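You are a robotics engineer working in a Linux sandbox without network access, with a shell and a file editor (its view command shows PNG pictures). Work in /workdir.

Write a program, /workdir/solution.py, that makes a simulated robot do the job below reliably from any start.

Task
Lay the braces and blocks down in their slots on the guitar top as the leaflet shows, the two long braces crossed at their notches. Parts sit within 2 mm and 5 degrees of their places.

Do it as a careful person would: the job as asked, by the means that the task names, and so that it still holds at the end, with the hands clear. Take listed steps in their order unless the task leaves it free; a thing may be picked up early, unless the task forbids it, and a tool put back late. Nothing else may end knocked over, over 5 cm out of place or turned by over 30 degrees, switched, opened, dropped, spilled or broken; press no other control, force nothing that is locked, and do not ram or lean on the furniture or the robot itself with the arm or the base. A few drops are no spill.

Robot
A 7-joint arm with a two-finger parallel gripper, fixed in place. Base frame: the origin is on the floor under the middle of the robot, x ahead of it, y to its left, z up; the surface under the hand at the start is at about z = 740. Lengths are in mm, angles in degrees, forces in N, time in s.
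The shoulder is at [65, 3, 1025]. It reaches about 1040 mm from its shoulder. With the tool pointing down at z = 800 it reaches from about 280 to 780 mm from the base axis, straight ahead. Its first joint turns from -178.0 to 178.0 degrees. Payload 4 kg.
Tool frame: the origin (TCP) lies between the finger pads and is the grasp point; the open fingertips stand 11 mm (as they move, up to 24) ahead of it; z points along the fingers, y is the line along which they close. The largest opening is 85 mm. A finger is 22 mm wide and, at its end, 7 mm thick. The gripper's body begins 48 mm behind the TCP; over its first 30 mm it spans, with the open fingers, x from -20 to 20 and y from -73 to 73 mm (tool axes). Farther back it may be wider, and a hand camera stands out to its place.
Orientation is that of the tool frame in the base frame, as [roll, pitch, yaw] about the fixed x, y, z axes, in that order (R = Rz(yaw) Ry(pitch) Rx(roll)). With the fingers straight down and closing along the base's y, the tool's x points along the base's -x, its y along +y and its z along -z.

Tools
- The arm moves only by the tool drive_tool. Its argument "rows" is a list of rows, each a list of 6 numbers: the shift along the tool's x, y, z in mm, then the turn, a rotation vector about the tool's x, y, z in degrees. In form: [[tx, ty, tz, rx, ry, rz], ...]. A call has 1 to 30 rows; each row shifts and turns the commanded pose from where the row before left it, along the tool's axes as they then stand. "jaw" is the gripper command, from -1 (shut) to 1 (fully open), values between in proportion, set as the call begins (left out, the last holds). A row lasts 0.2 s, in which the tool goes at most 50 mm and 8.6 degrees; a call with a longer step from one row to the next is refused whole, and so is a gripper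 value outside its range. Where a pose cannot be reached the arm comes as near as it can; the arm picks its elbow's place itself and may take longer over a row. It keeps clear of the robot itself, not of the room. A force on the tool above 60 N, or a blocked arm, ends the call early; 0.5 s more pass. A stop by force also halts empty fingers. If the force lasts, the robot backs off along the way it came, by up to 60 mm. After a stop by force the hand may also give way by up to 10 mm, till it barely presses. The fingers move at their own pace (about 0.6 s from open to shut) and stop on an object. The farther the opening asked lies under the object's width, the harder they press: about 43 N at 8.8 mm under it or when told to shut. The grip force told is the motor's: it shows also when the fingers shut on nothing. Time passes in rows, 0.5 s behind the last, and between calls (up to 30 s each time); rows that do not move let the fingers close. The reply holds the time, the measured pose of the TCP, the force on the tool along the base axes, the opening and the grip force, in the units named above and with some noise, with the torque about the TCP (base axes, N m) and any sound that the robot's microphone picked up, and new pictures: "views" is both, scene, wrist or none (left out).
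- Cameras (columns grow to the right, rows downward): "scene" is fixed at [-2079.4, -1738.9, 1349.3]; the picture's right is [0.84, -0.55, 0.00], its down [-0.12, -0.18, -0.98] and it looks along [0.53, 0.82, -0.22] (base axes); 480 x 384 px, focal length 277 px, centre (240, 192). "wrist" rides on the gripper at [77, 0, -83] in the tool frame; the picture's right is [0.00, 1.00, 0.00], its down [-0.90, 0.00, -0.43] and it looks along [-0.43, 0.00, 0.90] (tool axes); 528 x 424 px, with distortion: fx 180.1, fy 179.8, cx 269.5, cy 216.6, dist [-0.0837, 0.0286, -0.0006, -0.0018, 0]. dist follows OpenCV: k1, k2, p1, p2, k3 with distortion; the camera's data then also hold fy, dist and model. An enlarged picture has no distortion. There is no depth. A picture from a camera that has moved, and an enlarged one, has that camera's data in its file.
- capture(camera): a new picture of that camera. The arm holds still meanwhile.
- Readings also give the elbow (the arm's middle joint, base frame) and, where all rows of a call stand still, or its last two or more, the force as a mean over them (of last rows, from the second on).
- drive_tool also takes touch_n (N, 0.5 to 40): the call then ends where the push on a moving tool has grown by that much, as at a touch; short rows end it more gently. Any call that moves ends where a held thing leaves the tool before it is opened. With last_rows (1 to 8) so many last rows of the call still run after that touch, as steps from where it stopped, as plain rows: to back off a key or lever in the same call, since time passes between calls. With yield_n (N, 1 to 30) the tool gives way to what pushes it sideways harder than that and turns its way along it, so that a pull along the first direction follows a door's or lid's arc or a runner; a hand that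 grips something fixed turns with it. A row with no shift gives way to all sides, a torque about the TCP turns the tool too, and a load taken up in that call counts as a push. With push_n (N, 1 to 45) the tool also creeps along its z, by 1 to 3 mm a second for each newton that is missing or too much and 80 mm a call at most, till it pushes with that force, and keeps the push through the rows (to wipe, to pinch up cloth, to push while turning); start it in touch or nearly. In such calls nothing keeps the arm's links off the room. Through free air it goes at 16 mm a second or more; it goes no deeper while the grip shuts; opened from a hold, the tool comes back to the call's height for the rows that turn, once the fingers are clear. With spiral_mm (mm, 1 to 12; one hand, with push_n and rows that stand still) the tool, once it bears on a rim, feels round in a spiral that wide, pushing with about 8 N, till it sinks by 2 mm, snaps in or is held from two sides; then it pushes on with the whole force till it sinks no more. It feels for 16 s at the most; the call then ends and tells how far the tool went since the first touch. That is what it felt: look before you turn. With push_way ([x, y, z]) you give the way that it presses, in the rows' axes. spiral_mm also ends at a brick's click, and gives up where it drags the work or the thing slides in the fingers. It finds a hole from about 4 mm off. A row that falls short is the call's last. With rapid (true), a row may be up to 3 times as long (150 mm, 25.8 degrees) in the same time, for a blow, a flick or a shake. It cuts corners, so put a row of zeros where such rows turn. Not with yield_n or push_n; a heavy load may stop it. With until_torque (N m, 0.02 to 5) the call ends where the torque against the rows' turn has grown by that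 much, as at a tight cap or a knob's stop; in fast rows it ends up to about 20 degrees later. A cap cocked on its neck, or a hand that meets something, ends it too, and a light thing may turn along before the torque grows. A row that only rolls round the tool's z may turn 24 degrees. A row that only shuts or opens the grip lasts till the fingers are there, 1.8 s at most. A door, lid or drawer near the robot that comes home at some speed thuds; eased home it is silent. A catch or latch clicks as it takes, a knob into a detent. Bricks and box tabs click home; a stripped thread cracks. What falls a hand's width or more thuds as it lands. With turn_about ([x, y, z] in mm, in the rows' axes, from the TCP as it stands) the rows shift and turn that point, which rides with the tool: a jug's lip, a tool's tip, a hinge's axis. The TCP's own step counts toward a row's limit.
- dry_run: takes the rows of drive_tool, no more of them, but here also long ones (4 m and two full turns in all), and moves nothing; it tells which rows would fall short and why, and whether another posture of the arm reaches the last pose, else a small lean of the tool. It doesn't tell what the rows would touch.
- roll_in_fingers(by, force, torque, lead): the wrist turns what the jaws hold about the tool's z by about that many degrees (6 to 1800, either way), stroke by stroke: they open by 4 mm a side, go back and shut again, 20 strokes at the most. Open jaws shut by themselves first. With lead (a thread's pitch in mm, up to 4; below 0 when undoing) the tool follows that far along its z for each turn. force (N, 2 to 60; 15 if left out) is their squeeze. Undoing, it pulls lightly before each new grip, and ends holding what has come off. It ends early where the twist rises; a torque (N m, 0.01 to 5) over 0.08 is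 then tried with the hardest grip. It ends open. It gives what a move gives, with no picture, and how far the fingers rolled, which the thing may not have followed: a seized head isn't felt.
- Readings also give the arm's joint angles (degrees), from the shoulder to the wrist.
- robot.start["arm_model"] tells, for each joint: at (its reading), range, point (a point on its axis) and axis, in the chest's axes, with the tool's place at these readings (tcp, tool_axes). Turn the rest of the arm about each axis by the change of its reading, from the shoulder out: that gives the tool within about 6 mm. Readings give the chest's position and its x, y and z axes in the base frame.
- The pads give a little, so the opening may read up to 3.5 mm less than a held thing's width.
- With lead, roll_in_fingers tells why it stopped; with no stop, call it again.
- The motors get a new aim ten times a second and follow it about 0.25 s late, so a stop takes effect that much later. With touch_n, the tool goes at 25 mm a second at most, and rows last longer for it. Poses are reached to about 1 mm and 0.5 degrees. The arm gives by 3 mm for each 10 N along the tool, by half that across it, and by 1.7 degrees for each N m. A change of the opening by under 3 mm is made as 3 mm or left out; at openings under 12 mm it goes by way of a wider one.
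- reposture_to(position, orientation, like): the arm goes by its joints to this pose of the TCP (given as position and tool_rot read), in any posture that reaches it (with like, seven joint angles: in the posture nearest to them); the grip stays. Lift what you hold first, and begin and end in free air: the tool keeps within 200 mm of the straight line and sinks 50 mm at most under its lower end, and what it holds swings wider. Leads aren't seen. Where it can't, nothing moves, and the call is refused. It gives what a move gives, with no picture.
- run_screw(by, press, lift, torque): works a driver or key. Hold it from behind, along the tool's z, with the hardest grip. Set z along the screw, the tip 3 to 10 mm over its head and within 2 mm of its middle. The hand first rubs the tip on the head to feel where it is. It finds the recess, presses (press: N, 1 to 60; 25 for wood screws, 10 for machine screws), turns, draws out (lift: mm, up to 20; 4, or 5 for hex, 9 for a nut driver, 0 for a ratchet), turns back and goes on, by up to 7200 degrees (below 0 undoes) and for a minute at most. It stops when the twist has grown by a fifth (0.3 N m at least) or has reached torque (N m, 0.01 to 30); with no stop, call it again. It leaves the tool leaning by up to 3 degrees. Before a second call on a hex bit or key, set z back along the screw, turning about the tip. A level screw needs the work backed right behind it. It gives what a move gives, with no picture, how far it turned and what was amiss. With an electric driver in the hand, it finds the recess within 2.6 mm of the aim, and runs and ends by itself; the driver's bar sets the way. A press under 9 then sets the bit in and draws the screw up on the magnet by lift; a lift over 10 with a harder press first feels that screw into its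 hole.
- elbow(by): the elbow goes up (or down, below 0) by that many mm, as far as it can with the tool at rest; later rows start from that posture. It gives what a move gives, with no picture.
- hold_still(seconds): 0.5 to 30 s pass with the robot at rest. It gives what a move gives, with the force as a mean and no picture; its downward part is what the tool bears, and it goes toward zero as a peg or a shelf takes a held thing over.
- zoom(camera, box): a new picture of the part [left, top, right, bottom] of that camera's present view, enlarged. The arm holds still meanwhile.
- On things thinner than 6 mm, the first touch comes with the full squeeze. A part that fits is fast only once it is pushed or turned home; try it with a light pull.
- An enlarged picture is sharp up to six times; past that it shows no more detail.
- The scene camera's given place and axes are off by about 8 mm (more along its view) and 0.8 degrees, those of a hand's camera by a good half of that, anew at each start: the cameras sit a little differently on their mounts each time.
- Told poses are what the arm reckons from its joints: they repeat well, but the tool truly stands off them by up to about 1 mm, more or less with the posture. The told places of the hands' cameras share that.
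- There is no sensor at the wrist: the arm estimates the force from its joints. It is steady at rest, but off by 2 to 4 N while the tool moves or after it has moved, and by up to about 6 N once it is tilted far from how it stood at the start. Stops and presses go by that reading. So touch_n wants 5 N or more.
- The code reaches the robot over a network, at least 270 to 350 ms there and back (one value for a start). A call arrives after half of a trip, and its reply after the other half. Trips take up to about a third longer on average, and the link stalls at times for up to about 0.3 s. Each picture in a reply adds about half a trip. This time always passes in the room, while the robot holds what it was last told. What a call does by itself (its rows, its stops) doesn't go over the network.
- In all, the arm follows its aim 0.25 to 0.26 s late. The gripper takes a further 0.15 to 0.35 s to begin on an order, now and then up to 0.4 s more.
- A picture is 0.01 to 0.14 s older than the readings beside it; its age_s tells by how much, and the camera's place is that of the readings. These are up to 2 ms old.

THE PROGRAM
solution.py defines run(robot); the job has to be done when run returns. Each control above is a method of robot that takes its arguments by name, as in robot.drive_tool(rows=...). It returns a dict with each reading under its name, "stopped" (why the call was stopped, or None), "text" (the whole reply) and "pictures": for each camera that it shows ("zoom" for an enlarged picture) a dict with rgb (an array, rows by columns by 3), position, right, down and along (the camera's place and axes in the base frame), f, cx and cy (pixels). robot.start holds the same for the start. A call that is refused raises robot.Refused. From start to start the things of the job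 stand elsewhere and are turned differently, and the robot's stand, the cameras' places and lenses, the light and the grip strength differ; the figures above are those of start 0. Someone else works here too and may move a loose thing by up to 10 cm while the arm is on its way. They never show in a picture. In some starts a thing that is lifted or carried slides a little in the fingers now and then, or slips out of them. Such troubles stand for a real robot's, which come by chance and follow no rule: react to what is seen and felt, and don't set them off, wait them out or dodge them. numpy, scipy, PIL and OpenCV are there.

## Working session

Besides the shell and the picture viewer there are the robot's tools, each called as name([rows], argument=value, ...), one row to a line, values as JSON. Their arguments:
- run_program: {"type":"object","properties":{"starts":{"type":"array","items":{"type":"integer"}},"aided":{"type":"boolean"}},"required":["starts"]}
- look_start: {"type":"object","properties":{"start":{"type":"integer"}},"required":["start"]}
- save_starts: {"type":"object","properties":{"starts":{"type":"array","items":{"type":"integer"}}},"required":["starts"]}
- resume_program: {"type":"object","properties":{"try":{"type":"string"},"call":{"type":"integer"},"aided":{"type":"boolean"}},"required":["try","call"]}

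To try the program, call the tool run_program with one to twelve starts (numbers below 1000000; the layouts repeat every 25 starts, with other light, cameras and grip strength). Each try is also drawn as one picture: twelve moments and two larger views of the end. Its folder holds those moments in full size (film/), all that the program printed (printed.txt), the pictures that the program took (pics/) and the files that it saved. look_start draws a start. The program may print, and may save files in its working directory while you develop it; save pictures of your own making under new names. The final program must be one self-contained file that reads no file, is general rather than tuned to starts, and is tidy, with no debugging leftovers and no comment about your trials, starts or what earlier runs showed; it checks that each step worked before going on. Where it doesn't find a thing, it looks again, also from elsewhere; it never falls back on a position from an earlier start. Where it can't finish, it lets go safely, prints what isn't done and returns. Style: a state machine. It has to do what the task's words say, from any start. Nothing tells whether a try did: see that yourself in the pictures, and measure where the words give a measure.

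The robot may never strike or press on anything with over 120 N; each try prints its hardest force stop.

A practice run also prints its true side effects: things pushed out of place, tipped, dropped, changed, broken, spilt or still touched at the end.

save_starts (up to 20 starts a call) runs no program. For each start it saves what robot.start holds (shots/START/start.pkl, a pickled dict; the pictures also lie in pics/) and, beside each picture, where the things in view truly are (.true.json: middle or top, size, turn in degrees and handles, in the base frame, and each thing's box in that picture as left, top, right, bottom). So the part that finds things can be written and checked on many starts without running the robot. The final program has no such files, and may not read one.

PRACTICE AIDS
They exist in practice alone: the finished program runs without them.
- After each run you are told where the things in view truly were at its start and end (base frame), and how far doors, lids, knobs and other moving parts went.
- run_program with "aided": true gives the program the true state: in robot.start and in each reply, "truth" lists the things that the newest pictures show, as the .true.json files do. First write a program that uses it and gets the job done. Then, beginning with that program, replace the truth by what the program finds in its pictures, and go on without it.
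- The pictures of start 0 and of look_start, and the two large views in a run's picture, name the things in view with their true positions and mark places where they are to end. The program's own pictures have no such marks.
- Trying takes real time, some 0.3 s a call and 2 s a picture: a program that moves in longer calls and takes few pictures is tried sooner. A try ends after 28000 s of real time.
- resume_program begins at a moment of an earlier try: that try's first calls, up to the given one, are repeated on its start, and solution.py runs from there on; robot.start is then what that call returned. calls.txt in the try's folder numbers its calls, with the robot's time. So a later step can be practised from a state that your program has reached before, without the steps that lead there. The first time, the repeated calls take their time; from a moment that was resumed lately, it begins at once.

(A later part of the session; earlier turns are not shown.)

View /workdir/runs/060_start63/film.png

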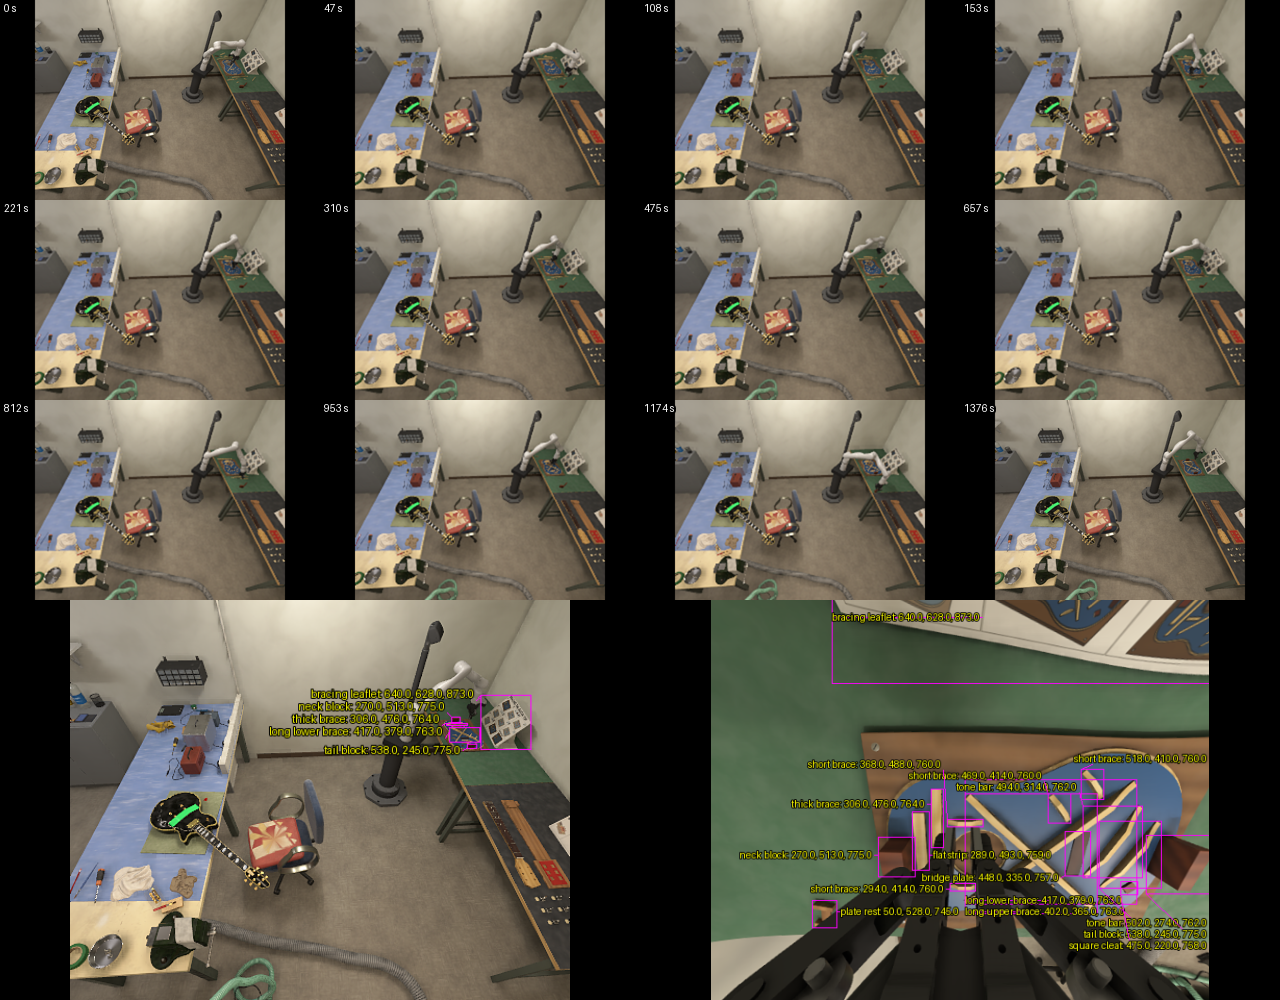

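```bash
cd /workdir/dev; awk '$1>630 && $1<1075' ../runs/060_start57/log.txt | grep -v ' at \[' | cut -c1-200
```

```text
 631.1    notch [0.07 0.52 0.08 0.06]  #51
 631.1 state choose 
 631.1 state select 
 631.1 SLOT 12 long lower brace cost 1.2 [21, 9, 0, 0] lay  [180.   0.   0.] 
 631.1 state approach 
 634.0    look [ 0.05  0.68 -0.1 ] 1.0  #52
 641.0    down [-0.66  0.22  0.09  0.4   0.    0.12] None 
 641.0 state grip 
 642.8    grip 8.7 44.2 [0.1, 0.4, 2.2] 
 642.8    inhand [ 0.29 -0.02  0.2 ] 0.99 8.7  #53 truth [-0.5 -0.2  0.7] 0 tilt 0
 642.8 state carry 
 647.2    inhand [ 0.08 -0.   -0.01] 1.0 8.7  #54 truth [-1.4  0.3  0.2] 0 tilt 1
 647.2    reg [ 0.38  0.17 -0.    0.   -0.    0.02] 147 0.83 
 647.2 state rest_on_rim 
 652.2    touch [-0.4  -0.26  0.17 -0.   -0.    0.03] [-0.3, 0.5, 0.1] 
 652.2 state lower 
 655.3    sink 3.7 0 [ 0.45 -0.01 -2.8   0.1   0.1  -0.07] [0.5, 1.0, 2.9] 
 660.0    sink 3.7 2 [ 0.04 -0.18 -1.4  -0.1  -0.5   0.03] [0.2, 0.3, 0.0] 
 661.2    sink 1.9 0 [-0.34  0.34  0.1   0.   -0.3   0.03] [-0.2, 0.3, 1.9] 
 661.2 state release 
 664.3 state press_home 
 669.9    touch [ 0.52  0.11  0.01  0.   -0.3   0.  ] [-0.6, -0.8, 1.8] 
 671.7 state check 
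 673.8    reg [ 0.27  0.88 -0.    0.    0.    0.03] 250 1.0 
 676.8    reg [ 1.04  1.78 -0.    0.   -0.    0.02] 205 0.88 
 676.8    seen  #55
 676.8    check [1.32 2.29 0.21] 0.96 wrong 38 1513 slot 12 end 1.3 2 
 676.8 state choose 
 676.8 state examine 
 680.4    reg [-0.12  0.84 -0.    0.   -0.   -0.12] 203 0.64 
 683.4    reg [-0.35  1.   -0.    0.    0.    0.02] 315 0.88 
 686.5    reg [-0.82 -0.16 -0.   -0.    0.    0.06] 278 0.79 
 689.5    reg [-0.16 -0.25 -0.   -0.   -0.    0.03] 319 0.94 
 689.5    round [383. 345. 764.]  #56
 689.5    strays [('long ', 4350, 0.9), ('long ', 4350, 0.9), ('long ', 4350, 0.9), ('long ', 4370, 0.9), ('long ', 4383, 0.91), ('long ', 4441, 0.91), ('long ', 2083, 0.5), ('long ', 2122, 0.52)] 
 689.5 state choose 
 689.5 state clear_template 
 689.5    clear long lower brace [ 10.  -8.  15.   0.  -0. 132.] [21.  9.  0.  0.] 
 700.2 state press_home 
 705.8    touch [-0.18 -0.36  0.08 -0.2   0.1   0.  ] [-1.1, 2.1, 1.1] 
 707.6 state check 
 709.6    reg [ 0.11  0.78 -0.    0.    0.   -0.01] 250 1.0 
 712.5    reg [ 1.08  1.71 -0.    0.   -0.    0.03] 204 0.84 
 712.5    seen  #57
 712.5    check [0.09 2.18 0.32] 0.98 wrong 160 1573 slot 12 end 1.1 2 
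 712.5 state choose 
 712.5 state examine 
 716.0    reg [-0.05  0.7  -0.    0.   -0.   -0.13] 204 0.65 
 718.9    reg [-0.12  0.86 -0.    0.    0.    0.01] 317 0.88 
 721.9    reg [-0.46 -0.15 -0.   -0.    0.    0.05] 275 0.79 
 724.8    reg [-0.01 -0.29 -0.   -0.   -0.    0.03] 316 0.94 
 724.8    round [383. 345. 764.]  #58
 724.8    strays [('long ', 4347, 0.89), ('long ', 4336, 0.89), ('long ', 4336, 0.89), ('long ', 4336, 0.89), ('long ', 4342, 0.89), ('long ', 4357, 0.89), ('long ', 2350, 0.58), ('long ', 2354, 0.58)
 724.8 state choose 
 724.8 state clear_template 
 724.8    clear long lower brace [ 10.  -8.  15.   0.  -0. 132.] [21.  9.  0.  0.] 
 736.2 state press_home 
 741.9    touch [-0.29 -0.11  0.24  0.3   0.3  -0.  ] [-0.8, 0.6, 1.7] 
 743.8 state check 
 745.8    reg [ 0.16  0.62 -0.    0.    0.    0.02] 251 1.0 
 748.8    reg [ 1.02  1.5  -0.    0.   -0.    0.01] 204 0.87 
 748.8    seen  #59
 748.8    check [ 0.41  1.47 -0.01] 0.98 wrong 28 1519 slot 12 end 0.7 2 
 748.8 state choose 
 748.8 state review 
 752.6    reg [-0.04  0.46 -0.    0.    0.    0.04] 220 1.0 
 756.6    reg [-0.02  0.17 -0.    0.   -0.   -0.02] 137 0.99 
 761.3    reg [ 0.22  0.42 -0.    0.   -0.    0.08] 143 0.73 
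 765.4    reg [ 0.46  0.03  0.    0.    0.   -0.02] 191 0.99 
 770.3    reg [ 0.39  0.22  0.    0.   -0.    0.01] 263 0.97 
 770.3    seen  #60
 770.3    check [ 0.09 -0.62 -0.14] 1.0 wrong 38 536 slot 0 end -0.7 5 
 770.3    check [ 0.46 -0.39  0.05] 1.0 wrong 70 796 slot 1 end -0.7 5 
 770.3    check [0.13 0.34 0.05] 1.0 wrong 264 3790 slot 2 end 0.3 5 
 770.3    check [-0.26 -0.43  0.71] 1.0 wrong 4 140 slot 3 end -0.4 5 
 770.3    check [-0.5   0.34  0.5 ] 0.91 wrong 0 66 slot 4 end 0.5 5 
 770.3    check [ 0.2   0.22 -0.08] 0.99 wrong 0 166 slot 5 end 1.2 5 
 770.3    check [ 0.04 -0.33  0.38] 0.99 wrong 46 169 slot 6 end -0.1 5 
 770.3    check [ 0.25 -1.14  1.51] 1.0 wrong 0 106 slot 7 end 2.7 5 
 770.3    check [ 0.02 -0.81  0.12] 1.0 wrong 134 235 slot 8 end 0.0 5 
 770.3    check [-0.29 -0.04 -0.15] 0.95 wrong 0 1217 slot 9 end 0.3 5 
 770.3    check [ 0.04 -0.12 -0.02] 0.95 wrong 0 372 slot 10 end 0.8 5 
 770.3    check [0.08 0.73 0.28] 0.96 wrong 0 396 slot 11 end 0.0 5 
 770.3    check [-0.1   0.42  0.03] 0.89 wrong 4 1636 slot 12 end -0.5 5 
 770.3 state choose 
 770.3 state check 
 776.5    reg [-0.18 -0.19 -0.    0.    0.    0.01] 68 1.0 
 779.4    reg [-0.1   0.24  0.   -0.   -0.    0.08] 61 0.92 
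 779.4    seen  #61
 779.4    check [ 0.74 -0.02 -0.02] 0.99 wrong 139 731 slot 7 end -1.5 2 
 779.4 state choose 
 779.4 state select 
 779.4 state read_notch 
 783.5    notch [0.   0.03 0.43 0.08]  #62
 783.5 state choose 
 783.5 state select 
 783.5 SLOT 13 long upper brace cost 2.1 [21, 9, 0, 0] lay  [ 0. -0.  0.] 
 783.5 state approach 
 790.8    look [-0.73 -0.79 -0.07] 1.0  #63
 797.8    down [-0.46  0.26  0.59 -0.2   0.1   0.04] None 
 797.8 state grip 
 799.6    grip 9.3 43.8 [0.1, 0.1, 0.7] 
 799.6    inhand [ 9.13  0.04 -0.1 ] 0.58 9.3  #64 truth [-9.4  1.3  0.1] -0 tilt 0
 799.6 state carry 
 799.6 state set_down 
 814.1    touch [ 0.32  1.24 -0.1  -0.2   0.1   0.11] [-1.0, 0.7, 1.4] 
 818.8 state choose 
 818.8 state select 
 818.8 SLOT 13 long upper brace cost 0.9 [21, 9, 0, 0] lay  [ 0. -0.  0.] 
 818.8 state approach 
 820.6    look [3.96 0.46 0.76] 0.89  #65
 827.7    down [ 0.52 -0.55 -0.28  0.1  -0.2  -0.24] None 
 827.7 state grip 
 829.5    grip 8.7 44.3 [-0.4, 1.5, 1.2] 
 829.5    inhand [-5.61 -0.03  0.23] 0.73 8.7  #66 truth [-8.  -1.2  0.3] -0 tilt 0
 829.5 state carry 
 833.8    inhand [-2.83 -0.2   0.05] 0.81 8.7  #67 truth [-6.3 -1.7  0.3] 0 tilt 0
 833.8    reg [ 0.21  0.11 -0.   -0.   -0.    0.07] 104 0.99 
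 833.8 state cross 
 840.5    peck 0 0 [ 0.02 -0.19 -7.63 -0.1  -0.3  -0.01] [-0.4, -0.7, 6.3] False 
 844.6    peck 1 0 [ 0.43  0.76 -7.43 -0.2  -0.3  -0.01] [-0.7, -0.4, 5.9] False 
 848.7    peck -1 0 [ 0.52  0.45 -7.63  0.2  -0.1  -0.01] [-1.4, -0.2, 4.9] False 
 852.9    peck 0 1 [ 0.58  0.01 -7.53 -0.2  -0.1  -0.01] [-1.8, -0.8, 6.5] False 
 857.5    peck 0 -1 [ 0.17 -0.19 -7.33  0.2  -0.1   0.09] [0.5, -0.1, 2.3] True 
 862.1    peck 1.4 1 [ 0.08  0.18 -7.53 -0.5  -0.    0.09] [1.4, 1.3, 1.0] True 
 866.6    peck -1.4 -1 [ 0.07 -0.16 -7.43 -0.1  -0.3  -0.31] [0.8, -0.4, 2.0] True 
 870.9    peck 1.4 -1 [ 0.58  0.38 -7.13 -0.1  -0.5   0.29] [-0.4, 0.7, 6.2] False 
 875.2    peck -1.4 1 [ 0.58 -0.07 -7.43 -0.    0.   -0.21] [-0.7, 0.1, 6.6] False 
 879.2    peck 2.2 0 [ 0.73  0.02 -7.33  0.   -0.1   0.29] [-1.7, -1.2, 4.3] False 
 883.5    peck -2.2 0 [ 0.12  0.19 -7.33 -0.   -0.3  -0.21] [-0.5, -0.3, 4.6] False 
 883.5 state lift_off 
 884.5 state set_down 
 892.0    touch [ 0.19 -0.55  0.66 -0.1   0.2  -0.19] [0.3, 3.1, 1.5] 
 896.8 state choose 
 896.8 state examine 
 902.8 examined [('long lower brace', array([-0.,  0.,  1.]), array([-5., -5., -0.]))]  #68
 902.8 state choose 
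 902.8 state select 
 902.8 state choose 
 902.8 state examine 
 908.7    reg [-0.31  0.72 -0.    0.   -0.   -0.14] 201 0.64 
 911.6    reg [-0.06  0.84 -0.    0.    0.    0.02] 310 0.87 
 914.8    reg [-0.39 -0.14 -0.   -0.    0.    0.07] 274 0.79 
 917.8    reg [-0.12 -0.15 -0.   -0.   -0.    0.03] 319 0.94 
 917.8    round [383. 344. 764.]  #69
 917.8    strays [('long ', 4415, 0.9), ('long ', 4374, 0.9), ('long ', 4374, 0.9), ('long ', 4280, 0.88), ('long ', 4385, 0.9), ('long ', 4265, 0.88), ('long ', 2003, 0.51), ('long ', 2100, 0.53)] 
 917.8 state choose 
 917.8 state clear_template 
 917.8    clear long lower brace [  9.  -8.  18.  -0.  -1. 132.] [21.  9.  0.  0.] 
 929.0 state press_home 
 934.6    touch [ 0.39  0.28  0.07 -0.1  -0.2  -0.  ] [0.8, 0.4, 1.8] 
 936.4 state check 
 938.5    reg [ 0.4   0.92 -0.    0.    0.    0.  ] 253 1.0 
 941.4    reg [ 0.77  1.12 -0.    0.   -0.    0.01] 209 0.88 
 941.4    seen  #70
 941.4    check [1.   2.06 0.24] 0.97 wrong 137 1449 slot 12 end 0.7 2 
 941.4 state choose 
 941.4 state examine 
 945.1    reg [-0.11  0.48 -0.    0.   -0.   -0.13] 196 0.63 
 948.0    reg [-0.14  1.04 -0.    0.    0.    0.03] 308 0.86 
 951.0    reg [-0.29 -0.23 -0.   -0.   -0.    0.02] 273 0.79 
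 954.0    reg [-0.13 -0.38 -0.   -0.   -0.    0.01] 321 0.95 
 954.0    round [383. 345. 764.]  #71
 954.0    strays [('long ', 4094, 0.89), ('long ', 4387, 0.92), ('long ', 4387, 0.92), ('long ', 4387, 0.92), ('long ', 4143, 0.87), ('long ', 4057, 0.87), ('long ', 2267, 0.57), ('long ', 2267, 0.57)
 954.0 state choose 
 954.0 state clear_template 
 954.0    clear long lower brace [  9.  -8.  18.   0.   0. 132.] [21.  9.  0.  0.] 
 965.2 state press_home 
 971.1    touch [ 0.36 -0.05  0.13  0.1  -0.1   0.2 ] [-1.0, -1.0, 1.4] 
 973.0 state check 
 975.0    reg [ 0.33  0.82 -0.    0.    0.    0.02] 250 0.98 
 978.0    reg [ 0.9  1.5 -0.   0.  -0.   0. ] 204 0.86 
 978.0    seen  #72
 978.0    check [1.47 2.14 0.46] 0.9 wrong 159 1385 slot 12 end 1.5 2 
 978.0 state choose 
 978.0 state review 
 981.9    reg [ 0.3   0.73 -0.    0.    0.    0.01] 219 1.0 
 985.8    reg [-0.14  0.16  0.    0.   -0.   -0.02] 137 0.99 
 990.6    reg [ 0.41  0.5  -0.    0.   -0.    0.03] 146 0.71 
 994.5    reg [ 0.54  0.09  0.    0.    0.   -0.02] 192 1.0 
 999.4    reg [ 0.32  0.13  0.   -0.   -0.   -0.01] 262 0.94 
 999.4    seen  #73
 999.4    check [-0.07 -0.66 -0.09] 0.98 wrong 90 563 slot 0 end -0.6 5 
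 999.4    check [ 0.46 -0.39  0.18] 1.0 wrong 60 818 slot 1 end -0.6 5 
 999.4    check [0.09 0.36 0.07] 1.0 wrong 230 3782 slot 2 end 0.4 5 
 999.4    check [-0.19 -0.42  0.68] 0.99 wrong 2 166 slot 3 end 0.2 5 
 999.4    check [-0.37  0.22  0.28] 0.95 wrong 0 65 slot 4 end 1.2 5 
 999.4    check [0.15 0.25 0.07] 1.0 wrong 0 169 slot 5 end 1.4 5 
 999.4    check [ 0.04 -0.29  0.18] 1.0 wrong 32 181 slot 6 end -0.2 5 
 999.4    check [ 0.28 -0.84  1.35] 0.99 wrong 1 108 slot 7 end 2.6 5 
 999.4    check [ 0.03 -0.8   0.02] 1.0 wrong 124 238 slot 8 end -0.0 5 
 999.4    check [-0.38 -0.64  0.19] 0.98 wrong 74 1277 slot 9 end 0.4 5 
 999.4    check [ 0.02 -0.02 -0.03] 0.97 wrong 0 389 slot 10 end 1.5 5 
 999.4    check [0.99 0.46 0.76] 0.87 wrong 0 411 slot 11 end 2.1 5 
 999.4    check [0.28 0.45 0.17] 0.83 wrong 4 1704 slot 12 end -0.0 5 
 999.4 state choose 
 999.4 state check 
1005.7    reg [-0.14 -0.33 -0.    0.    0.    0.  ] 69 1.0 
1008.6    reg [-0.03  0.16  0.   -0.   -0.    0.07] 61 0.92 
1008.6    seen  #74
1008.6    check [ 0.74  0.13 -0.02] 0.97 wrong 229 773 slot 7 end -1.3 2 
1008.6 state choose 
1008.6 state select 
1008.6 state read_notch 
1012.5    notch [0.02 0.02 0.67 0.04]  #75
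1012.5 state choose 
1012.5 state select 
1012.5 SLOT 13 long upper brace cost 0.2 [21, 9, 0, 0] lay  [-0.  0.  0.] 
1012.5 state approach 
1015.2    look [ 1.01 -0.66  0.01] 1.0  #76
1022.4    down [ 0.06 -0.22 -0.16  0.1  -0.   -0.13] None 
1022.4 state grip 
1024.2    grip 8.7 44.2 [0.8, 1.2, 0.7] 
1024.2    inhand [-0.43 -0.04  0.17] 0.99 8.7  #77 truth [-1.4 -0.7 -0. ] 0 tilt 0
1024.2 state carry 
1028.4    inhand [-0.02 -0.16  0.08] 1.0 8.7  #78 truth [ 0.5 -1.3 -0.2] 0 tilt 0
1028.4    reg [-0.34  0.14 -0.   -0.   -0.   -0.01] 106 0.99 
1028.4 state cross 
1035.3    peck 0 0 [ 0.29  0.16 -4.12  0.2  -0.4   0.45] [0.9, 0.3, 0.2] False 
1035.3 state lower 
1038.5    sink 3.7 0 [ 0.24 -0.09 -3.12  0.    0.    0.25] [0.0, -1.8, 4.0] 
1043.7    sink 3.7 2 [ 0.11  0.5  -1.92 -0.1   0.6  -0.05] [2.8, 0.7, 1.5] 
1044.9    sink 1.9 0 [ 0.    0.6  -1.62 -0.1   0.8  -0.05] [2.2, 0.3, 2.6] 
1050.2    sink 1.9 2 [ 0.09  0.9  -1.52 -0.    0.4   0.05] [0.7, -1.6, 4.6] 
1058.8    sink 1.9 4 [-0.2   0.69  0.18 -0.   -0.1  -0.05] [2.7, -1.0, 2.8] 
1058.8 state release 
1061.6 state press_home 
1067.5    touch [ 0.54 -0.11 -0.13  0.4   0.1   0.2 ] [-0.1, -0.2, 0.7] 
1069.4 state check 
1071.4    reg [-0.02  0.16 -0.    0.    0.    0.06] 63 0.98 
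1074.4    reg [-0.4  -0.29  0.    0.    0.    0.04] 10 0.91 
1074.4    seen  #79
1074.4    check [ 1.36 -0.   -0.02] 0.9 wrong 2 1322 slot 13 end 1.7 2 
1074.4 state choose 
1074.4 state select 
1074.4 SLOT 14 tail block cost 0.1 [27, 15, 0, 0] lay  [-180.   -0.    0.] 
1074.4 state approach 
```

```bash
cd /workdir/dev; cat p2_vis.py p2b_fit.py p3_arm.py
```

```text
# ------------------------------------------------------------------ pictures
class View:
    """A picture of the hand camera, with the camera's pose corrected by `mount_error`."""

    def __init__(self, picture, opening, mount_error):
        self.rgb = np.asarray(picture["rgb"], np.float32)
        self.focal = np.array([picture["f"], picture.get("fy", picture["f"])], float)
        self.centre = np.array([picture["cx"], picture["cy"]], float) - 0.5
        self.dist = np.asarray(picture.get("dist", np.zeros(5)), float)
        u, _, vt = np.linalg.svd(np.array([picture[k] for k in ("right", "down", "along")], float).T)
        told = np.eye(4)
        told[:3, :3], told[:3, 3] = u @ vt, picture["position"]
        self.tool, self.opening = told @ inv(MOUNT), opening
        self.correct(mount_error)
        red, green, blue = np.moveaxis(cv2.GaussianBlur(self.rgb, (0, 0), 0.8), 2, 0)
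        self.warm, self.yellow = red - green, red - blue
        self.woodiness = self.warm / (red + green + 10)
        self.blueness = (blue - np.maximum(red, green)) / (blue + green + 10)
        self.brightness, self.hue = green, self.warm / np.maximum(self.yellow, 1)
        self.contrast = self.warm

    def showing(self, mask):
        """This view, with the mask for what stands out in it."""
        view = copy.copy(self)
        view.contrast = cv2.GaussianBlur(40 * mask.astype(np.float32), (0, 0), 0.8)
        return view

    def correct(self, mount_error):
        self.camera = self.tool @ MOUNT @ twist(mount_error)
        self.eye = self.camera[:3, 3]

    def displace(self, by):
        self.tool, self.camera = by @ self.tool, by @ self.camera
        self.eye = self.camera[:3, 3]

    def project(self, points, camera=None):
        camera = self.camera if camera is None else camera
        local = (np.asarray(points, float) - camera[:3, 3]) @ camera[:3, :3]
        flat = local[..., :2] / np.maximum(local[..., 2:], 2.0)
        if self.dist.any():
            k1, k2, p1, p2 = self.dist[:4]
            x, y = flat[..., 0], flat[..., 1]
            r = np.minimum(x * x + y * y, 5.0)
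            gain = 1 + k1 * r + k2 * r * r
            flat = np.stack([x * gain + 2 * p1 * x * y + p2 * (r + 2 * x * x),
                             y * gain + 2 * p2 * x * y + p1 * (r + 2 * y * y)], -1)
        return np.clip(flat * self.focal + self.centre, -2e4, 2e4)

    def onto_level(self, pixels, z):
        """Where the rays of these pixels meet the height z."""
        flat = (np.asarray(pixels, float).reshape(-1, 2) - self.centre) / self.focal
        if self.dist.any():
            flat = cv2.undistortPoints(flat[:, None], np.eye(3), self.dist)[:, 0]
        rays = np.c_[flat, np.ones(len(flat))] @ self.camera[:3, :3].T
        return self.eye + rays * ((z - self.eye[2]) / np.minimum(rays[:, 2:], -0.05))

    def on_level(self, z):
        rows, cols = self.warm.shape
        return self.onto_level(np.stack(np.meshgrid(np.arange(cols), np.arange(rows)), -1), z)

    def inside(self, pixels, margin=0.0):
        rows, cols = self.warm.shape
        return ((pixels >= margin) & (pixels <= np.array([cols, rows]) - 1 - margin)).all(-1)

    def faces(self, points):
        """Whether a solid lies ahead of the camera."""
        return ((points - self.eye) @ self.camera[:3, 2]).mean() > 10

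    def sample(self, image, pixels):
        return ndimage.map_coordinates(image, [pixels[..., 1], pixels[..., 0]], order=1, mode="nearest")

    def lookup(self, mask, pixels):
        rows, cols = mask.shape
        at = np.clip(np.rint(pixels), 0, (cols - 1, rows - 1)).astype(int)
        return mask[at[..., 1], at[..., 0]]

    def paint(self, solids=(), faces=(), grow=0):
        """The mask of convex point sets and of flat polygons, given in the base frame."""
        mask = np.zeros(self.warm.shape, np.uint8)
        for points in solids:
            if self.dist.any():
                points = (points[:, None] + (points[None] - points[:, None])
                          * np.array([0, 0.25, 0.5])[:, None, None, None]).reshape(-1, 3)
            hull = cv2.convexHull(np.rint(self.project(points) * 16).astype(np.int32))
            cv2.fillConvexPoly(mask, hull, 1, cv2.LINE_8, 4)
        for points in faces:
            cv2.fillPoly(mask, [np.rint(self.project(points) * 16).astype(np.int32)], 1, cv2.LINE_8, 4)
        if grow:
            mask = cv2.dilate(mask, np.ones((2 * grow + 1,) * 2, np.uint8))
        return mask > 0

    def paint_part(self, kind, T, grow=0):
        return self.paint(faces=[apply(T, face) for face in SHAPES[kind].faces], grow=grow)

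    def fingers(self, margin=2.0):
        return self.paint([apply(self.tool, s) for s in finger_solids(self.opening, margin)])

    def edge_frames(self, points, tangents, outwards):
        """Pixels of edge points, their outward normals and the pixels per mm across the edge."""
        pixels = self.project(points)
        along = self.project(points + 0.1 * tangents) - pixels
        normals = along[:, ::-1] * (1, -1) / (np.linalg.norm(along, axis=1)[:, None] + 1e-9)
        side = ((self.project(points + 0.1 * outwards) - pixels) * normals).sum(1)
        zoom = self.focal[0] / np.maximum((points - self.eye) @ self.camera[:3, 2], 2.0)
        return pixels, normals * np.where(side < 0, -1, 1)[:, None], zoom

    def find_edges(self, image, pixels, normals, reach):
        """The steepest fall of `image` along each normal: how far off it is, and how steep."""
        span = float(np.max(reach)) + 3
        steps = np.arange(-span, span + 0.25, 0.5)
        line = pixels[:, None] + normals[:, None] * steps[:, None]
        aside = normals[:, None, ::-1] * (1.5, -1.5)
        profile = sum(self.sample(image, line + k * aside) for k in (-1, 0, 1)) / 3
        fall = -2 * ndimage.gaussian_filter1d(profile, 1.6, order=1, axis=1, mode="nearest")
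        peak = (fall >= np.roll(fall, 1, 1)) & (fall > np.roll(fall, -1, 1))
        nearness = 1 - 0.5 * (steps / reach[:, None]) ** 2
        rated = np.where(peak & (nearness >= 0.5), fall * nearness, 0)
        best, rows = np.clip(rated.argmax(1), 1, len(steps) - 2), np.arange(len(pixels))
        a, b, c = fall[rows, best - 1], fall[rows, best], fall[rows, best + 1]
        offset = steps[best] + 0.5 * np.clip(0.5 * (a - c) / np.minimum(a - 2 * b + c, -1e-6), -1, 1)
        return offset, np.where(rated[rows, best] > 0, b, 0)


# ------------------------------------------------------------------ the template in a picture
def slot_pose(board, slot):
    _, x, y, angle = SLOTS[slot]
    return board @ pose((x, y, SLOT_FLOOR), angle)


def slot_outline(slot, wider=0.0, height=0.0):
    foot = SHAPES[SLOTS[slot][0]].corners[[0, 2, 6, 4]]
    return apply(slot_pose(np.eye(4), slot), foot + wider * np.sign(foot) + (0, 0, height))


def slot_rims():
    """Points on the slots' rims in the board frame, with direction, outward normal and slot."""
    rows = []
    for slot, (kind, *_) in enumerate(SLOTS):
        T, half = slot_pose(np.eye(4), slot), SHAPES[kind].size[:2] / 2 + SLOT_PLAY
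        for axis, sign in itertools.product((0, 1), (-1, 1)):
            out, along, span = sign * np.eye(3)[axis], np.eye(3)[1 - axis], half[1 - axis] - 2
            for t in np.linspace(-span, span, max(4, int(span * 0.7))):
                if kind not in (LOWER, UPPER) or axis == 0 or abs(t - NOTCH_AT) > 9:
                    point = apply(T, out * half[axis] + along * t + (0, 0, SLOT_DEPTH))
                    rows.append(np.r_[point, T[:3, :3] @ along, T[:3, :3] @ out, slot])
    rows = np.array(rows)
    return rows[:, :3], rows[:, 3:6], rows[:, 6:9], rows[:, 9].astype(int)


RIM, RIM_ALONG, RIM_OUT, RIM_SLOT = slot_rims()
MAT_POLYGON = np.array([(x, y, MAT_TOP) for y, x in MAT_OUTLINE]
                       + [(-x, y, MAT_TOP) for y, x in MAT_OUTLINE[-2:0:-1]])
MAT_BOUTS = [MAT_POLYGON[MAT_POLYGON[:, 1] <= 55], MAT_POLYGON[MAT_POLYGON[:, 1] >= 55]]
BOARD_BOX = corners((-BOARD_HALF[0], BOARD_SHIFT - BOARD_HALF[1], 0),
                    (BOARD_HALF[0], BOARD_SHIFT + BOARD_HALF[1], BOARD_TOP))


def rim_marks(view, board, hidden, reach):
    """The floors' borders that the view shows: board points, found pixels, normals, share found."""
    far_wall = ((apply(inv(board), view.eye) - RIM) * RIM_OUT).sum(1) < 0
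    points = RIM - np.outer(far_wall, (0, 0, SLOT_DEPTH))
    turn = board[:3, :3].T
    pixels, normals, zoom = view.edge_frames(apply(board, points), RIM_ALONG @ turn, RIM_OUT @ turn)
    seen = view.inside(pixels, 6) & ~view.lookup(hidden, pixels)
    seen &= (view.eye[2] - board[2, 3]) > 0.45 * np.linalg.norm(apply(board, points) - view.eye, axis=1)
    points, pixels, normals, zoom = points[seen], pixels[seen], normals[seen], zoom[seen]
    if len(points) < 10:
        return points[:0], pixels[:0], normals[:0], 0.0
    offset, steep = view.find_edges(view.yellow, pixels, normals, np.maximum(reach * zoom, 1.5))
    pixels = pixels + normals * offset[:, None]
    beyond = pixels + normals * np.maximum(2.5, 1.2 * zoom)[:, None]
    good = (steep > max(3.0, 0.3 * np.median(steep))) & (view.sample(view.yellow, beyond) < 0)
    return points[good], pixels[good], normals[good], float(good.mean())


def blue_patch(view):
    """The points of the largest blue patch at the mat's height, and whether it is seen whole."""
    fingers = view.fingers(4)
    blue = (view.blueness > 0.05) & (view.brightness > 35) & ~fingers
    blue = cv2.morphologyEx(blue.astype(np.uint8), cv2.MORPH_OPEN, np.ones((3, 3), np.uint8))
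    blue = cv2.morphologyEx(blue, cv2.MORPH_CLOSE, np.ones((15, 15), np.uint8))
    best = None
    for outline in cv2.findContours(blue, cv2.RETR_EXTERNAL, cv2.CHAIN_APPROX_NONE)[0]:
        points = view.onto_level(outline[:, 0], BENCH_Z + MAT_TOP)[:, :2].astype(np.float32)
        area = cv2.contourArea(points)
        if 15e3 < area < 140e3 and np.hypot(*points.mean(0)) < 950 and (best is None or area > best[0]):
            best = area, points
    return None if best is None else best[1]


def place_template(view, guess, shift, turn):
    """The board's pose near `guess` at which the mat and its slots match the view best."""
    grid = np.stack(np.meshgrid(np.arange(-280, 281, 2.0), np.arange(-280, 281, 2.0), indexing="ij"), -1)
    pixels = view.project(apply(guess, np.dstack([grid, np.full(grid.shape[:2], MAT_TOP)])))
    known = view.inside(pixels) & ~view.lookup(view.fingers(4), pixels)
    seen = np.where(known, np.clip(view.sample(view.blueness, pixels) / 0.08, -1, 1), 0).astype(np.float32)
    edge, best = int(shift / 2), (-np.inf, None)
    for angle in turn:
        T, model = pose(yaw=angle), np.zeros(seen.shape, np.float32)
        polygons = [(MAT_POLYGON * (1.15, 1.1, 1), -1.0), (MAT_POLYGON, 0.5)]
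        polygons += [(slot_outline(slot), -2.0) for slot in range(len(SLOTS))]
        for points, value in polygons:
            cv2.fillPoly(model, [np.rint((apply(T, points)[:, 1::-1] + 280) * 8).astype(np.int32)],
                         value, cv2.LINE_8, 4)
        match = cv2.matchTemplate(cv2.copyMakeBorder(seen, *[edge] * 4, cv2.BORDER_CONSTANT), model, cv2.TM_CCORR)
        _, score, _, (col, row) = cv2.minMaxLoc(match)
        if score > best[0]:
            best = score, guess @ pose((2.0 * (row - edge), 2.0 * (col - edge), 0), angle)
    return best[1]


def calibrate(views, boards, level):
    """The board's pose at this level and the camera's mount error, from rough board poses."""
    marks = []
    for view, board in zip(views, boards):
        view.correct(np.zeros(6))
        marks.append(register(view, board, view.fingers(6), (8, 8, 10, 1, 1, 2), (4, 3, 2, 1))[1])
    x = np.zeros(9 + 3 * len(views))

    def board_of(x):
        return boards[0] @ pose((x[6], x[7], level - boards[0][2, 3]), x[8])

    def residuals(x):
        out = []
        for i, (view, (points, pixels, normals, _)) in enumerate(zip(views, marks)):
            camera = shifted(view.tool @ MOUNT @ twist(x[:6]), x[9 + 3 * i:12 + 3 * i])
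            out.append(((view.project(apply(board_of(x), points), camera) - pixels) * normals).sum(1))
        return np.concatenate(out)

    sigma = [10] * 3 + [1] * 3 + [30, 30, 5] + [0.08] * 3 * len(views)
    for scale in (10.0, 2.0, 0.6):
        x = solve(residuals, x, sigma, scale=scale, rounds=3)
    for view in views:
        view.correct(x[:6])
    good = min(m[3] for m in marks) > 0.6 and np.median(np.abs(residuals(x))) < 0.6
    return (board_of(x), x[:6]) if good else None


def register(view, board, hidden, sigma, reaches):
    """Where the board lies as this view sees it, with the marks that tell so."""
    x, marks = np.zeros(6), None
    pivot = pose(view.onto_level(view.centre, board[2, 3] + MAT_TOP)[0])
    local = inv(pivot) @ board
    for reach in reaches:
        marks = points, pixels, normals, _ = rim_marks(view, moved(pivot, x) @ local, hidden, reach)
        if len(points) >= 10:
            x = solve(lambda y: ((view.project(apply(moved(pivot, y) @ local, points)) - pixels)
                                 * normals).sum(1), x, sigma, scale=0.6 * reach, rounds=3)
    return moved(pivot, x) @ local, marks


# ------------------------------------------------------------------ a part in a picture
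FIXED = 1e-3


def outline(view, kind, T, hidden, above=-1.0):
    """The part's silhouette, where the view shows it: part points, pixels, normals, scale."""
    shape = SHAPES[kind]
    sight = apply(inv(T), view.eye) - shape.points
    rim = ((sight * shape.first).sum(1) > 0) != ((sight * shape.second).sum(1) > 0)
    rim &= shape.points[:, 2] > above
    points, turn = shape.points[rim], T[:3, :3].T
    pixels, normals, zoom = view.edge_frames(apply(T, points), shape.tangents[rim] @ turn,
                                             (shape.first + shape.second)[rim] @ turn)
    keep = view.inside(pixels, 5) & ~view.lookup(view.paint_part(kind, T), pixels + 3 * normals)
    keep &= ~view.lookup(hidden, pixels + 2 * normals) & ~view.lookup(hidden, pixels - normals)
    return points[keep], pixels[keep], normals[keep], zoom[keep]


def fit_part(sights, kind, T, sigma, reaches, above=-1.0):
    """Pull the part's silhouette onto the edges of wood.  `sights` holds (view, hidden) pairs.

    Gives the pose, and the share of the silhouette that has an edge on it."""
    x, share = np.zeros(6), 0.0
    for reach in reaches:
        marks, total = [], 0
        for view, hidden in sights:
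            points, pixels, normals, zoom = outline(view, kind, T @ twist(x), hidden, above)
            total += len(points)
            if len(points):
                offset, steep = view.find_edges(view.contrast, pixels, normals, np.maximum(reach * zoom, 2.0))
                pixels = pixels + normals * offset[:, None]
                good = (steep > max(1.5, 0.2 * np.median(steep))) & ~view.lookup(hidden, pixels + 2 * normals)
                marks.append((view, points[good], pixels[good], normals[good], zoom[good]))

        def residuals(y):
            at = T @ twist(y)
            return np.concatenate([((view.project(apply(at, points)) - pixels) * normals).sum(1)
                                   / np.maximum(1.0, 0.25 * zoom) for view, points, pixels, normals, zoom in marks])

        if sum(len(m[1]) for m in marks) < 8:
            return T, 0.0
        x = solve(residuals, x, sigma, scale=0.7 * reach, rounds=3)
        share = float((np.abs(residuals(x)) < 1.6).sum() / total)
    return T @ twist(x), share


# ------------------------------------------------------------------ the arm
class Blocked(Exception):
    """A move that cannot be made, or that was stopped on its way."""


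class Arm:
    """Moves the tool to poses, and keeps track of the pose that is commanded."""

    def __init__(self, robot):
        self.robot = robot
        self.shoulder = np.array(robot.start["chest position"], float)
        self.shoulder[:2] += robot.start["arm_model"]["point"][0][:2]
        self.mount_error = np.zeros(6)
        self.biases = []
        self.note(robot.start)
        self.command, self.camera_ahead = self.tool, 0.0
        offset = inv(self.tool) @ self.view(robot.start["pictures"]["wrist"]).tool
        self.camera_ahead = offset[2, 3] / MOUNT[2, 2]

    def note(self, reply):
        self.reply, self.opening = reply, float(reply["opening"])
        roll, pitch, yaw = reply["tool_rot"]
        bias = np.mean(self.biases[-12:], 0) if self.biases else 0.0
        self.tool = pose(np.array(reply["position"], float) + bias, yaw, pitch, roll)
        return reply

    # -------------------------------------------------------------- reach
    def bearing(self, T, back=HAND_LENGTH):
        """The side, seen from the shoulder, on which the wrist lies, or a point that far behind T."""
        wrist = apply(T, (0, 0, -back)) - self.shoulder
        return float(np.degrees(np.arctan2(wrist[1], wrist[0])))

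    def joints(self, T):
        """Stretch from shoulder to wrist, and the last two joints, with the elbow up."""
        wrist = T[:3, 3] - HAND_LENGTH * T[:3, 2] - self.shoulder
        stretch, out = np.linalg.norm(wrist), np.hypot(wrist[0], wrist[1])
        dip = np.arccos(np.clip((stretch ** 2 + FOREARM ** 2 - UPPER_ARM ** 2) / (2 * stretch * FOREARM), -1, 1))
        slope = np.arctan2(wrist[2], out) - dip
        forearm = np.r_[wrist[:2] / out * np.cos(slope), np.sin(slope)] @ T[:3, :3]
        return stretch, np.degrees(np.arccos(forearm[2])), np.degrees(np.arctan2(forearm[1], forearm[0]))

    def reaches(self, T, slack=0.0):
        stretch, bend, spin = self.joints(T)
        return 255 + slack < stretch < 729 - slack and 8 < bend < 114 - slack / 3 and abs(spin) < 166 - slack

    # -------------------------------------------------------------- moves
    def path(self, goals, speed=45.0, start=None, turn=8.0):
        """Poses one row apart through the goals, never turning the wrist through its stop."""
        def numbers(T):
            yaw, lean, roll = hand_angles(T)
            return np.r_[T[:3, 3], self.bearing(T) + wrap(yaw - self.bearing(T)), lean, roll]

        poses, here = [], numbers(self.command if start is None else start)
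        for goal in goals:
            change = numbers(goal) - here
            if np.abs(change).max() < 0.2 and goal is not goals[-1]:
                continue
            need = max(np.linalg.norm(change[:3]) / speed, np.abs(change[3:]).sum() / turn, 1e-6)
            ramp = np.arange(1, int(np.ceil(need)) + (3 if need > 1 else 1))
            steps = np.minimum(np.minimum(ramp, ramp[::-1]), 2.0)
            for part in np.cumsum(steps) / steps.sum():
                at = here + change * part
                poses.append(hand(at[:3], *at[3:]))
            here = here + change
        return poses

    def rows(self, poses):
        chain = [self.command] + list(poses)
        return [untwist(inv(a) @ b).round(4).tolist() for a, b in zip(chain, chain[1:])]

    def drive(self, poses, **options):
        """Run the poses as rows.  Tells whether the robot ended the call early."""
        for first in range(0, len(poses), 30):
            chunk = poses[first:first + 30]
            reply = self.note(self.robot.drive_tool(rows=self.rows(chunk), **options))
            self.command = self.tool if reply["stopped"] else chunk[-1]
            if reply["stopped"]:
                return True
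        return False

    def move(self, *goals, speed=45.0, **options):
        """Go through free air.  Raises Blocked where the arm does not get there."""
        poses = self.path(goals, speed)
        for first in range(0, len(poses), 30):
            chunk = poses[first:first + 30]
            stopped = self.drive(chunk, **options)
            miss = untwist(inv(chunk[-1]) @ self.tool)
            self.command = self.tool
            if stopped or np.linalg.norm(miss[:3]) > 15 or np.linalg.norm(miss[3:]) > 3:
                raise Blocked(self.reply["stopped"] or "the arm fell short of a pose")

    def trust(self, share):
        """Take that share of the difference between command and reading for a lasting one."""
        self.command = self.command @ twist(share * untwist(inv(self.command) @ self.tool))

    def descend(self, goal, heights):
        """Come down on the goal by stages, averaging out the arm's errors.  Tells of a touch."""
        for stage, height in enumerate(heights):
            if self.feel(raised(goal, height), 7, 5):
                return True
            self.trust(max(1 / (stage + 1), 0.4))
        return False

    def set_jaws(self, opening, rows=2):
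        self.drive([self.command] * rows, jaw=jaw_for(opening))

    def feel(self, goal, force=6.0, step=2.0):
        """Creep to the goal, and tell whether a touch ended that."""
        return self.drive(self.path([goal], step), touch_n=force)

    def unwind(self, T):
        """Go by the joints to T, into the posture with the elbow up and the wrist mid-range."""
        roll, pitch, yaw = Rotation.from_matrix(T[:3, :3]).as_euler("xyz", degrees=True)
        like = [self.bearing(T), 15, 0, 85, 0, 75, float(self.joints(T)[2])]
        self.note(self.robot.reposture_to(position=T[:3, 3].tolist(), orientation=[roll, pitch, yaw], like=like))
        self.command = self.tool

    # -------------------------------------------------------------- pictures
    def view(self, picture):
        """The picture as a view.  The camera's told place may lie ahead of the mount's, along its axis."""
        place = np.array(picture["position"]) - self.camera_ahead * np.array(picture["along"])
        return View(dict(picture, position=place), self.opening, self.mount_error)

    def look(self, points=None, box=None):
        """An enlarged picture that takes in these points, or this box of the camera's view."""
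        if points is not None:
            lens = self.view(dict(self.robot.start["pictures"]["wrist"], rgb=np.zeros((2, 2, 3))))
            pixels = lens.project(points, self.tool @ MOUNT @ twist(self.mount_error))
            box = np.r_[pixels.min(0), pixels.max(0)]
        size = np.array(PICTURE_SIZE, float)
        low, high = np.clip(box[:2], 0, size), np.clip(box[2:], 0, size)
        half = size * np.clip(((high - low) / size).max(), 1 / 6, 1) / 2
        middle = np.clip((low + high) / 2, half, size - half)
        reply = self.robot.zoom(camera="wrist", box=[int(round(v)) for v in np.r_[middle - half, middle + half]])
        view = self.view(reply["pictures"]["zoom"])
        self.biases.append(view.tool[:3, 3] - np.array(self.reply["position"], float))
        self.tool = view.tool
        return view


def jaw_for(opening):
    return float(np.clip(opening / 42.5 - 1, -1, 1))
```

```bash
cd /workdir/dev; cat dl.py | head -60; cat t62.py | head -30
```

```text
from lib import *
import json,glob,pickle
def load(f,err,opening=85):
    d=json.load(open(f[:-4]+'.json')); d['rgb']=cv2.imread(f)[:,:,::-1]; return View(d,opening,err)
def draw(v,kind,T,im=None,col=(255,0,255),k=1):
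    im=cv2.resize(v.rgb.astype(np.uint8)[:,:,::-1],None,fx=k,fy=k,interpolation=cv2.INTER_CUBIC) if im is None else im
    for f in SHAPES[kind].faces: cv2.polylines(im,[np.rint(((v.project(apply(T,f))+.5)*k-.5)*16).astype(np.int32)],True,col,1,cv2.LINE_AA,4)
    return im
def sheet(ims,n,path='../pics/a.png',size=None):
    if size: ims=[cv2.resize(i,size,interpolation=cv2.INTER_AREA) for i in ims]
    ims=list(ims)+[ims[0]*0]*(-len(ims)%n); cv2.imwrite(path,np.vstack([np.hstack(ims[i:i+n]) for i in range(0,len(ims),n)]))
def truth(s):
    th={}
    for c in ('scene','wrist'):
        for t in json.load(open(f'../shots/{s%25}/pics/000_{c}.true.json'))['things']: th[(t['name'],tuple(t['centre']))]=t
    return list(th.values())
def loadd(f):
    D=pickle.load(open(f,'rb')); D['views']=[View(d,d['opening'],d['err']) for d in D['views']]; s=D['scene']; S=Scene(s['board']); S.bounds,S.leaflet,S.rest=s['bounds'],s['leaflet'],s['rest']; S.hue=s.get('hue')
    for k,T,sure in s['loose']: S.loose.append(Part(k,T)); S.loose[-1].doubt=sure
    S.laid={i:Part(*v) for i,v in s['laid'].items()}; D['scene']=S; return D
def bgr(v): return v.rgb.astype(np.uint8)[:,:,::-1].copy()
def edge(im,m,col=(255,0,255)): cv2.drawContours(im,cv2.findContours(m.astype(np.uint8),cv2.RETR_LIST,1)[0],-1,col,1); return im
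def crop(v,im,P,r,size=300):
    c=v.project(np.array(P,float)); return cv2.resize(cv2.getRectSubPix(im,(2*r,2*r),tuple(map(float,c))),(size,size),interpolation=cv2.INTER_CUBIC)
log=lambda *a,**k:None
import lib; lib.log=lambda *a,**k: print(*a)
from dl import *
import sys,time,lib
from multiprocessing import Pool
lib.log=lambda *a,**k:None
def one(f):
    D=loadd(f); S=D['scene']; P=D['place']
    if not D['truth'] or S.hue is None: return None
    known=[p.middle for p in S.parts()]
    free=[t for t in D['truth'] if t['name'] in KINDS and min([np.linalg.norm(np.array(t['centre'])-m) for m in known]+[99])>5]
    near=[t for t in free if np.linalg.norm(np.array(t['centre'])-P)<KINDS[t['name']][0]/2+15 and SHAPES[t['name']].dark==D['dark']]
    k=len(S.loose); t0=time.time(); S.find_stray(D['views'],D['dark'],P,D['guesses']); dt=time.time()-t0
    out=f[8:-4]+' '+str([(t['name'][:6],t.get('tilt')) for t in near])
    if len(S.loose)==k: return ('MISS' if near else 'none'),out,dt
    p=S.loose[k]; c=[t for t in free if KINDS[t['name']][:3]==KINDS[p.kind][:3]]
    if not c: return 'FALSE',out+p.kind,dt
    t=min(c,key=lambda t:np.linalg.norm(np.array(t['centre'])-p.middle)); e=np.linalg.norm(np.array(t['centre'])-p.middle)
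    tilt=np.degrees(np.arccos(np.clip(p.pose[2,2],-1,1))); et=abs(tilt-t['tilt']) if p.shape.scalloped else min(abs(tilt-t['tilt']),abs(180-tilt-t['tilt']))
    return ('ok' if e<3.5 and et<20 else 'OFF'),out+f' e={e:.1f} tilt {tilt:.0f}',dt
if __name__=='__main__':
    F=[]
    for f in sorted(glob.glob('../runs/0[3-9][0-9]_start*/log.txt')):
        if 'start16' in f: continue
        for l in open(f):
            if ' round ' in l and '#' in l: F.append(f[:-7]+'d%03d.pkl'%int(l.split('#')[1].split()[0]))
    if len(sys.argv)>1: F=[f for f in F if any(a in f for a in sys.argv[1:])]
    F=[f for f in F if 'guesses' in pickle.load(open(f,'rb'))]
    with Pool(2) as p: R=[r for r in p.map(one,F,1) if r]
    print(collections.Counter(r[0] for r in R),'time',np.mean([r[2] for r in R]).round(1),max(r[2] for r in R))
    for r in R:
        if r[0] not in('ok','none'): print(r[0],r[1])
```

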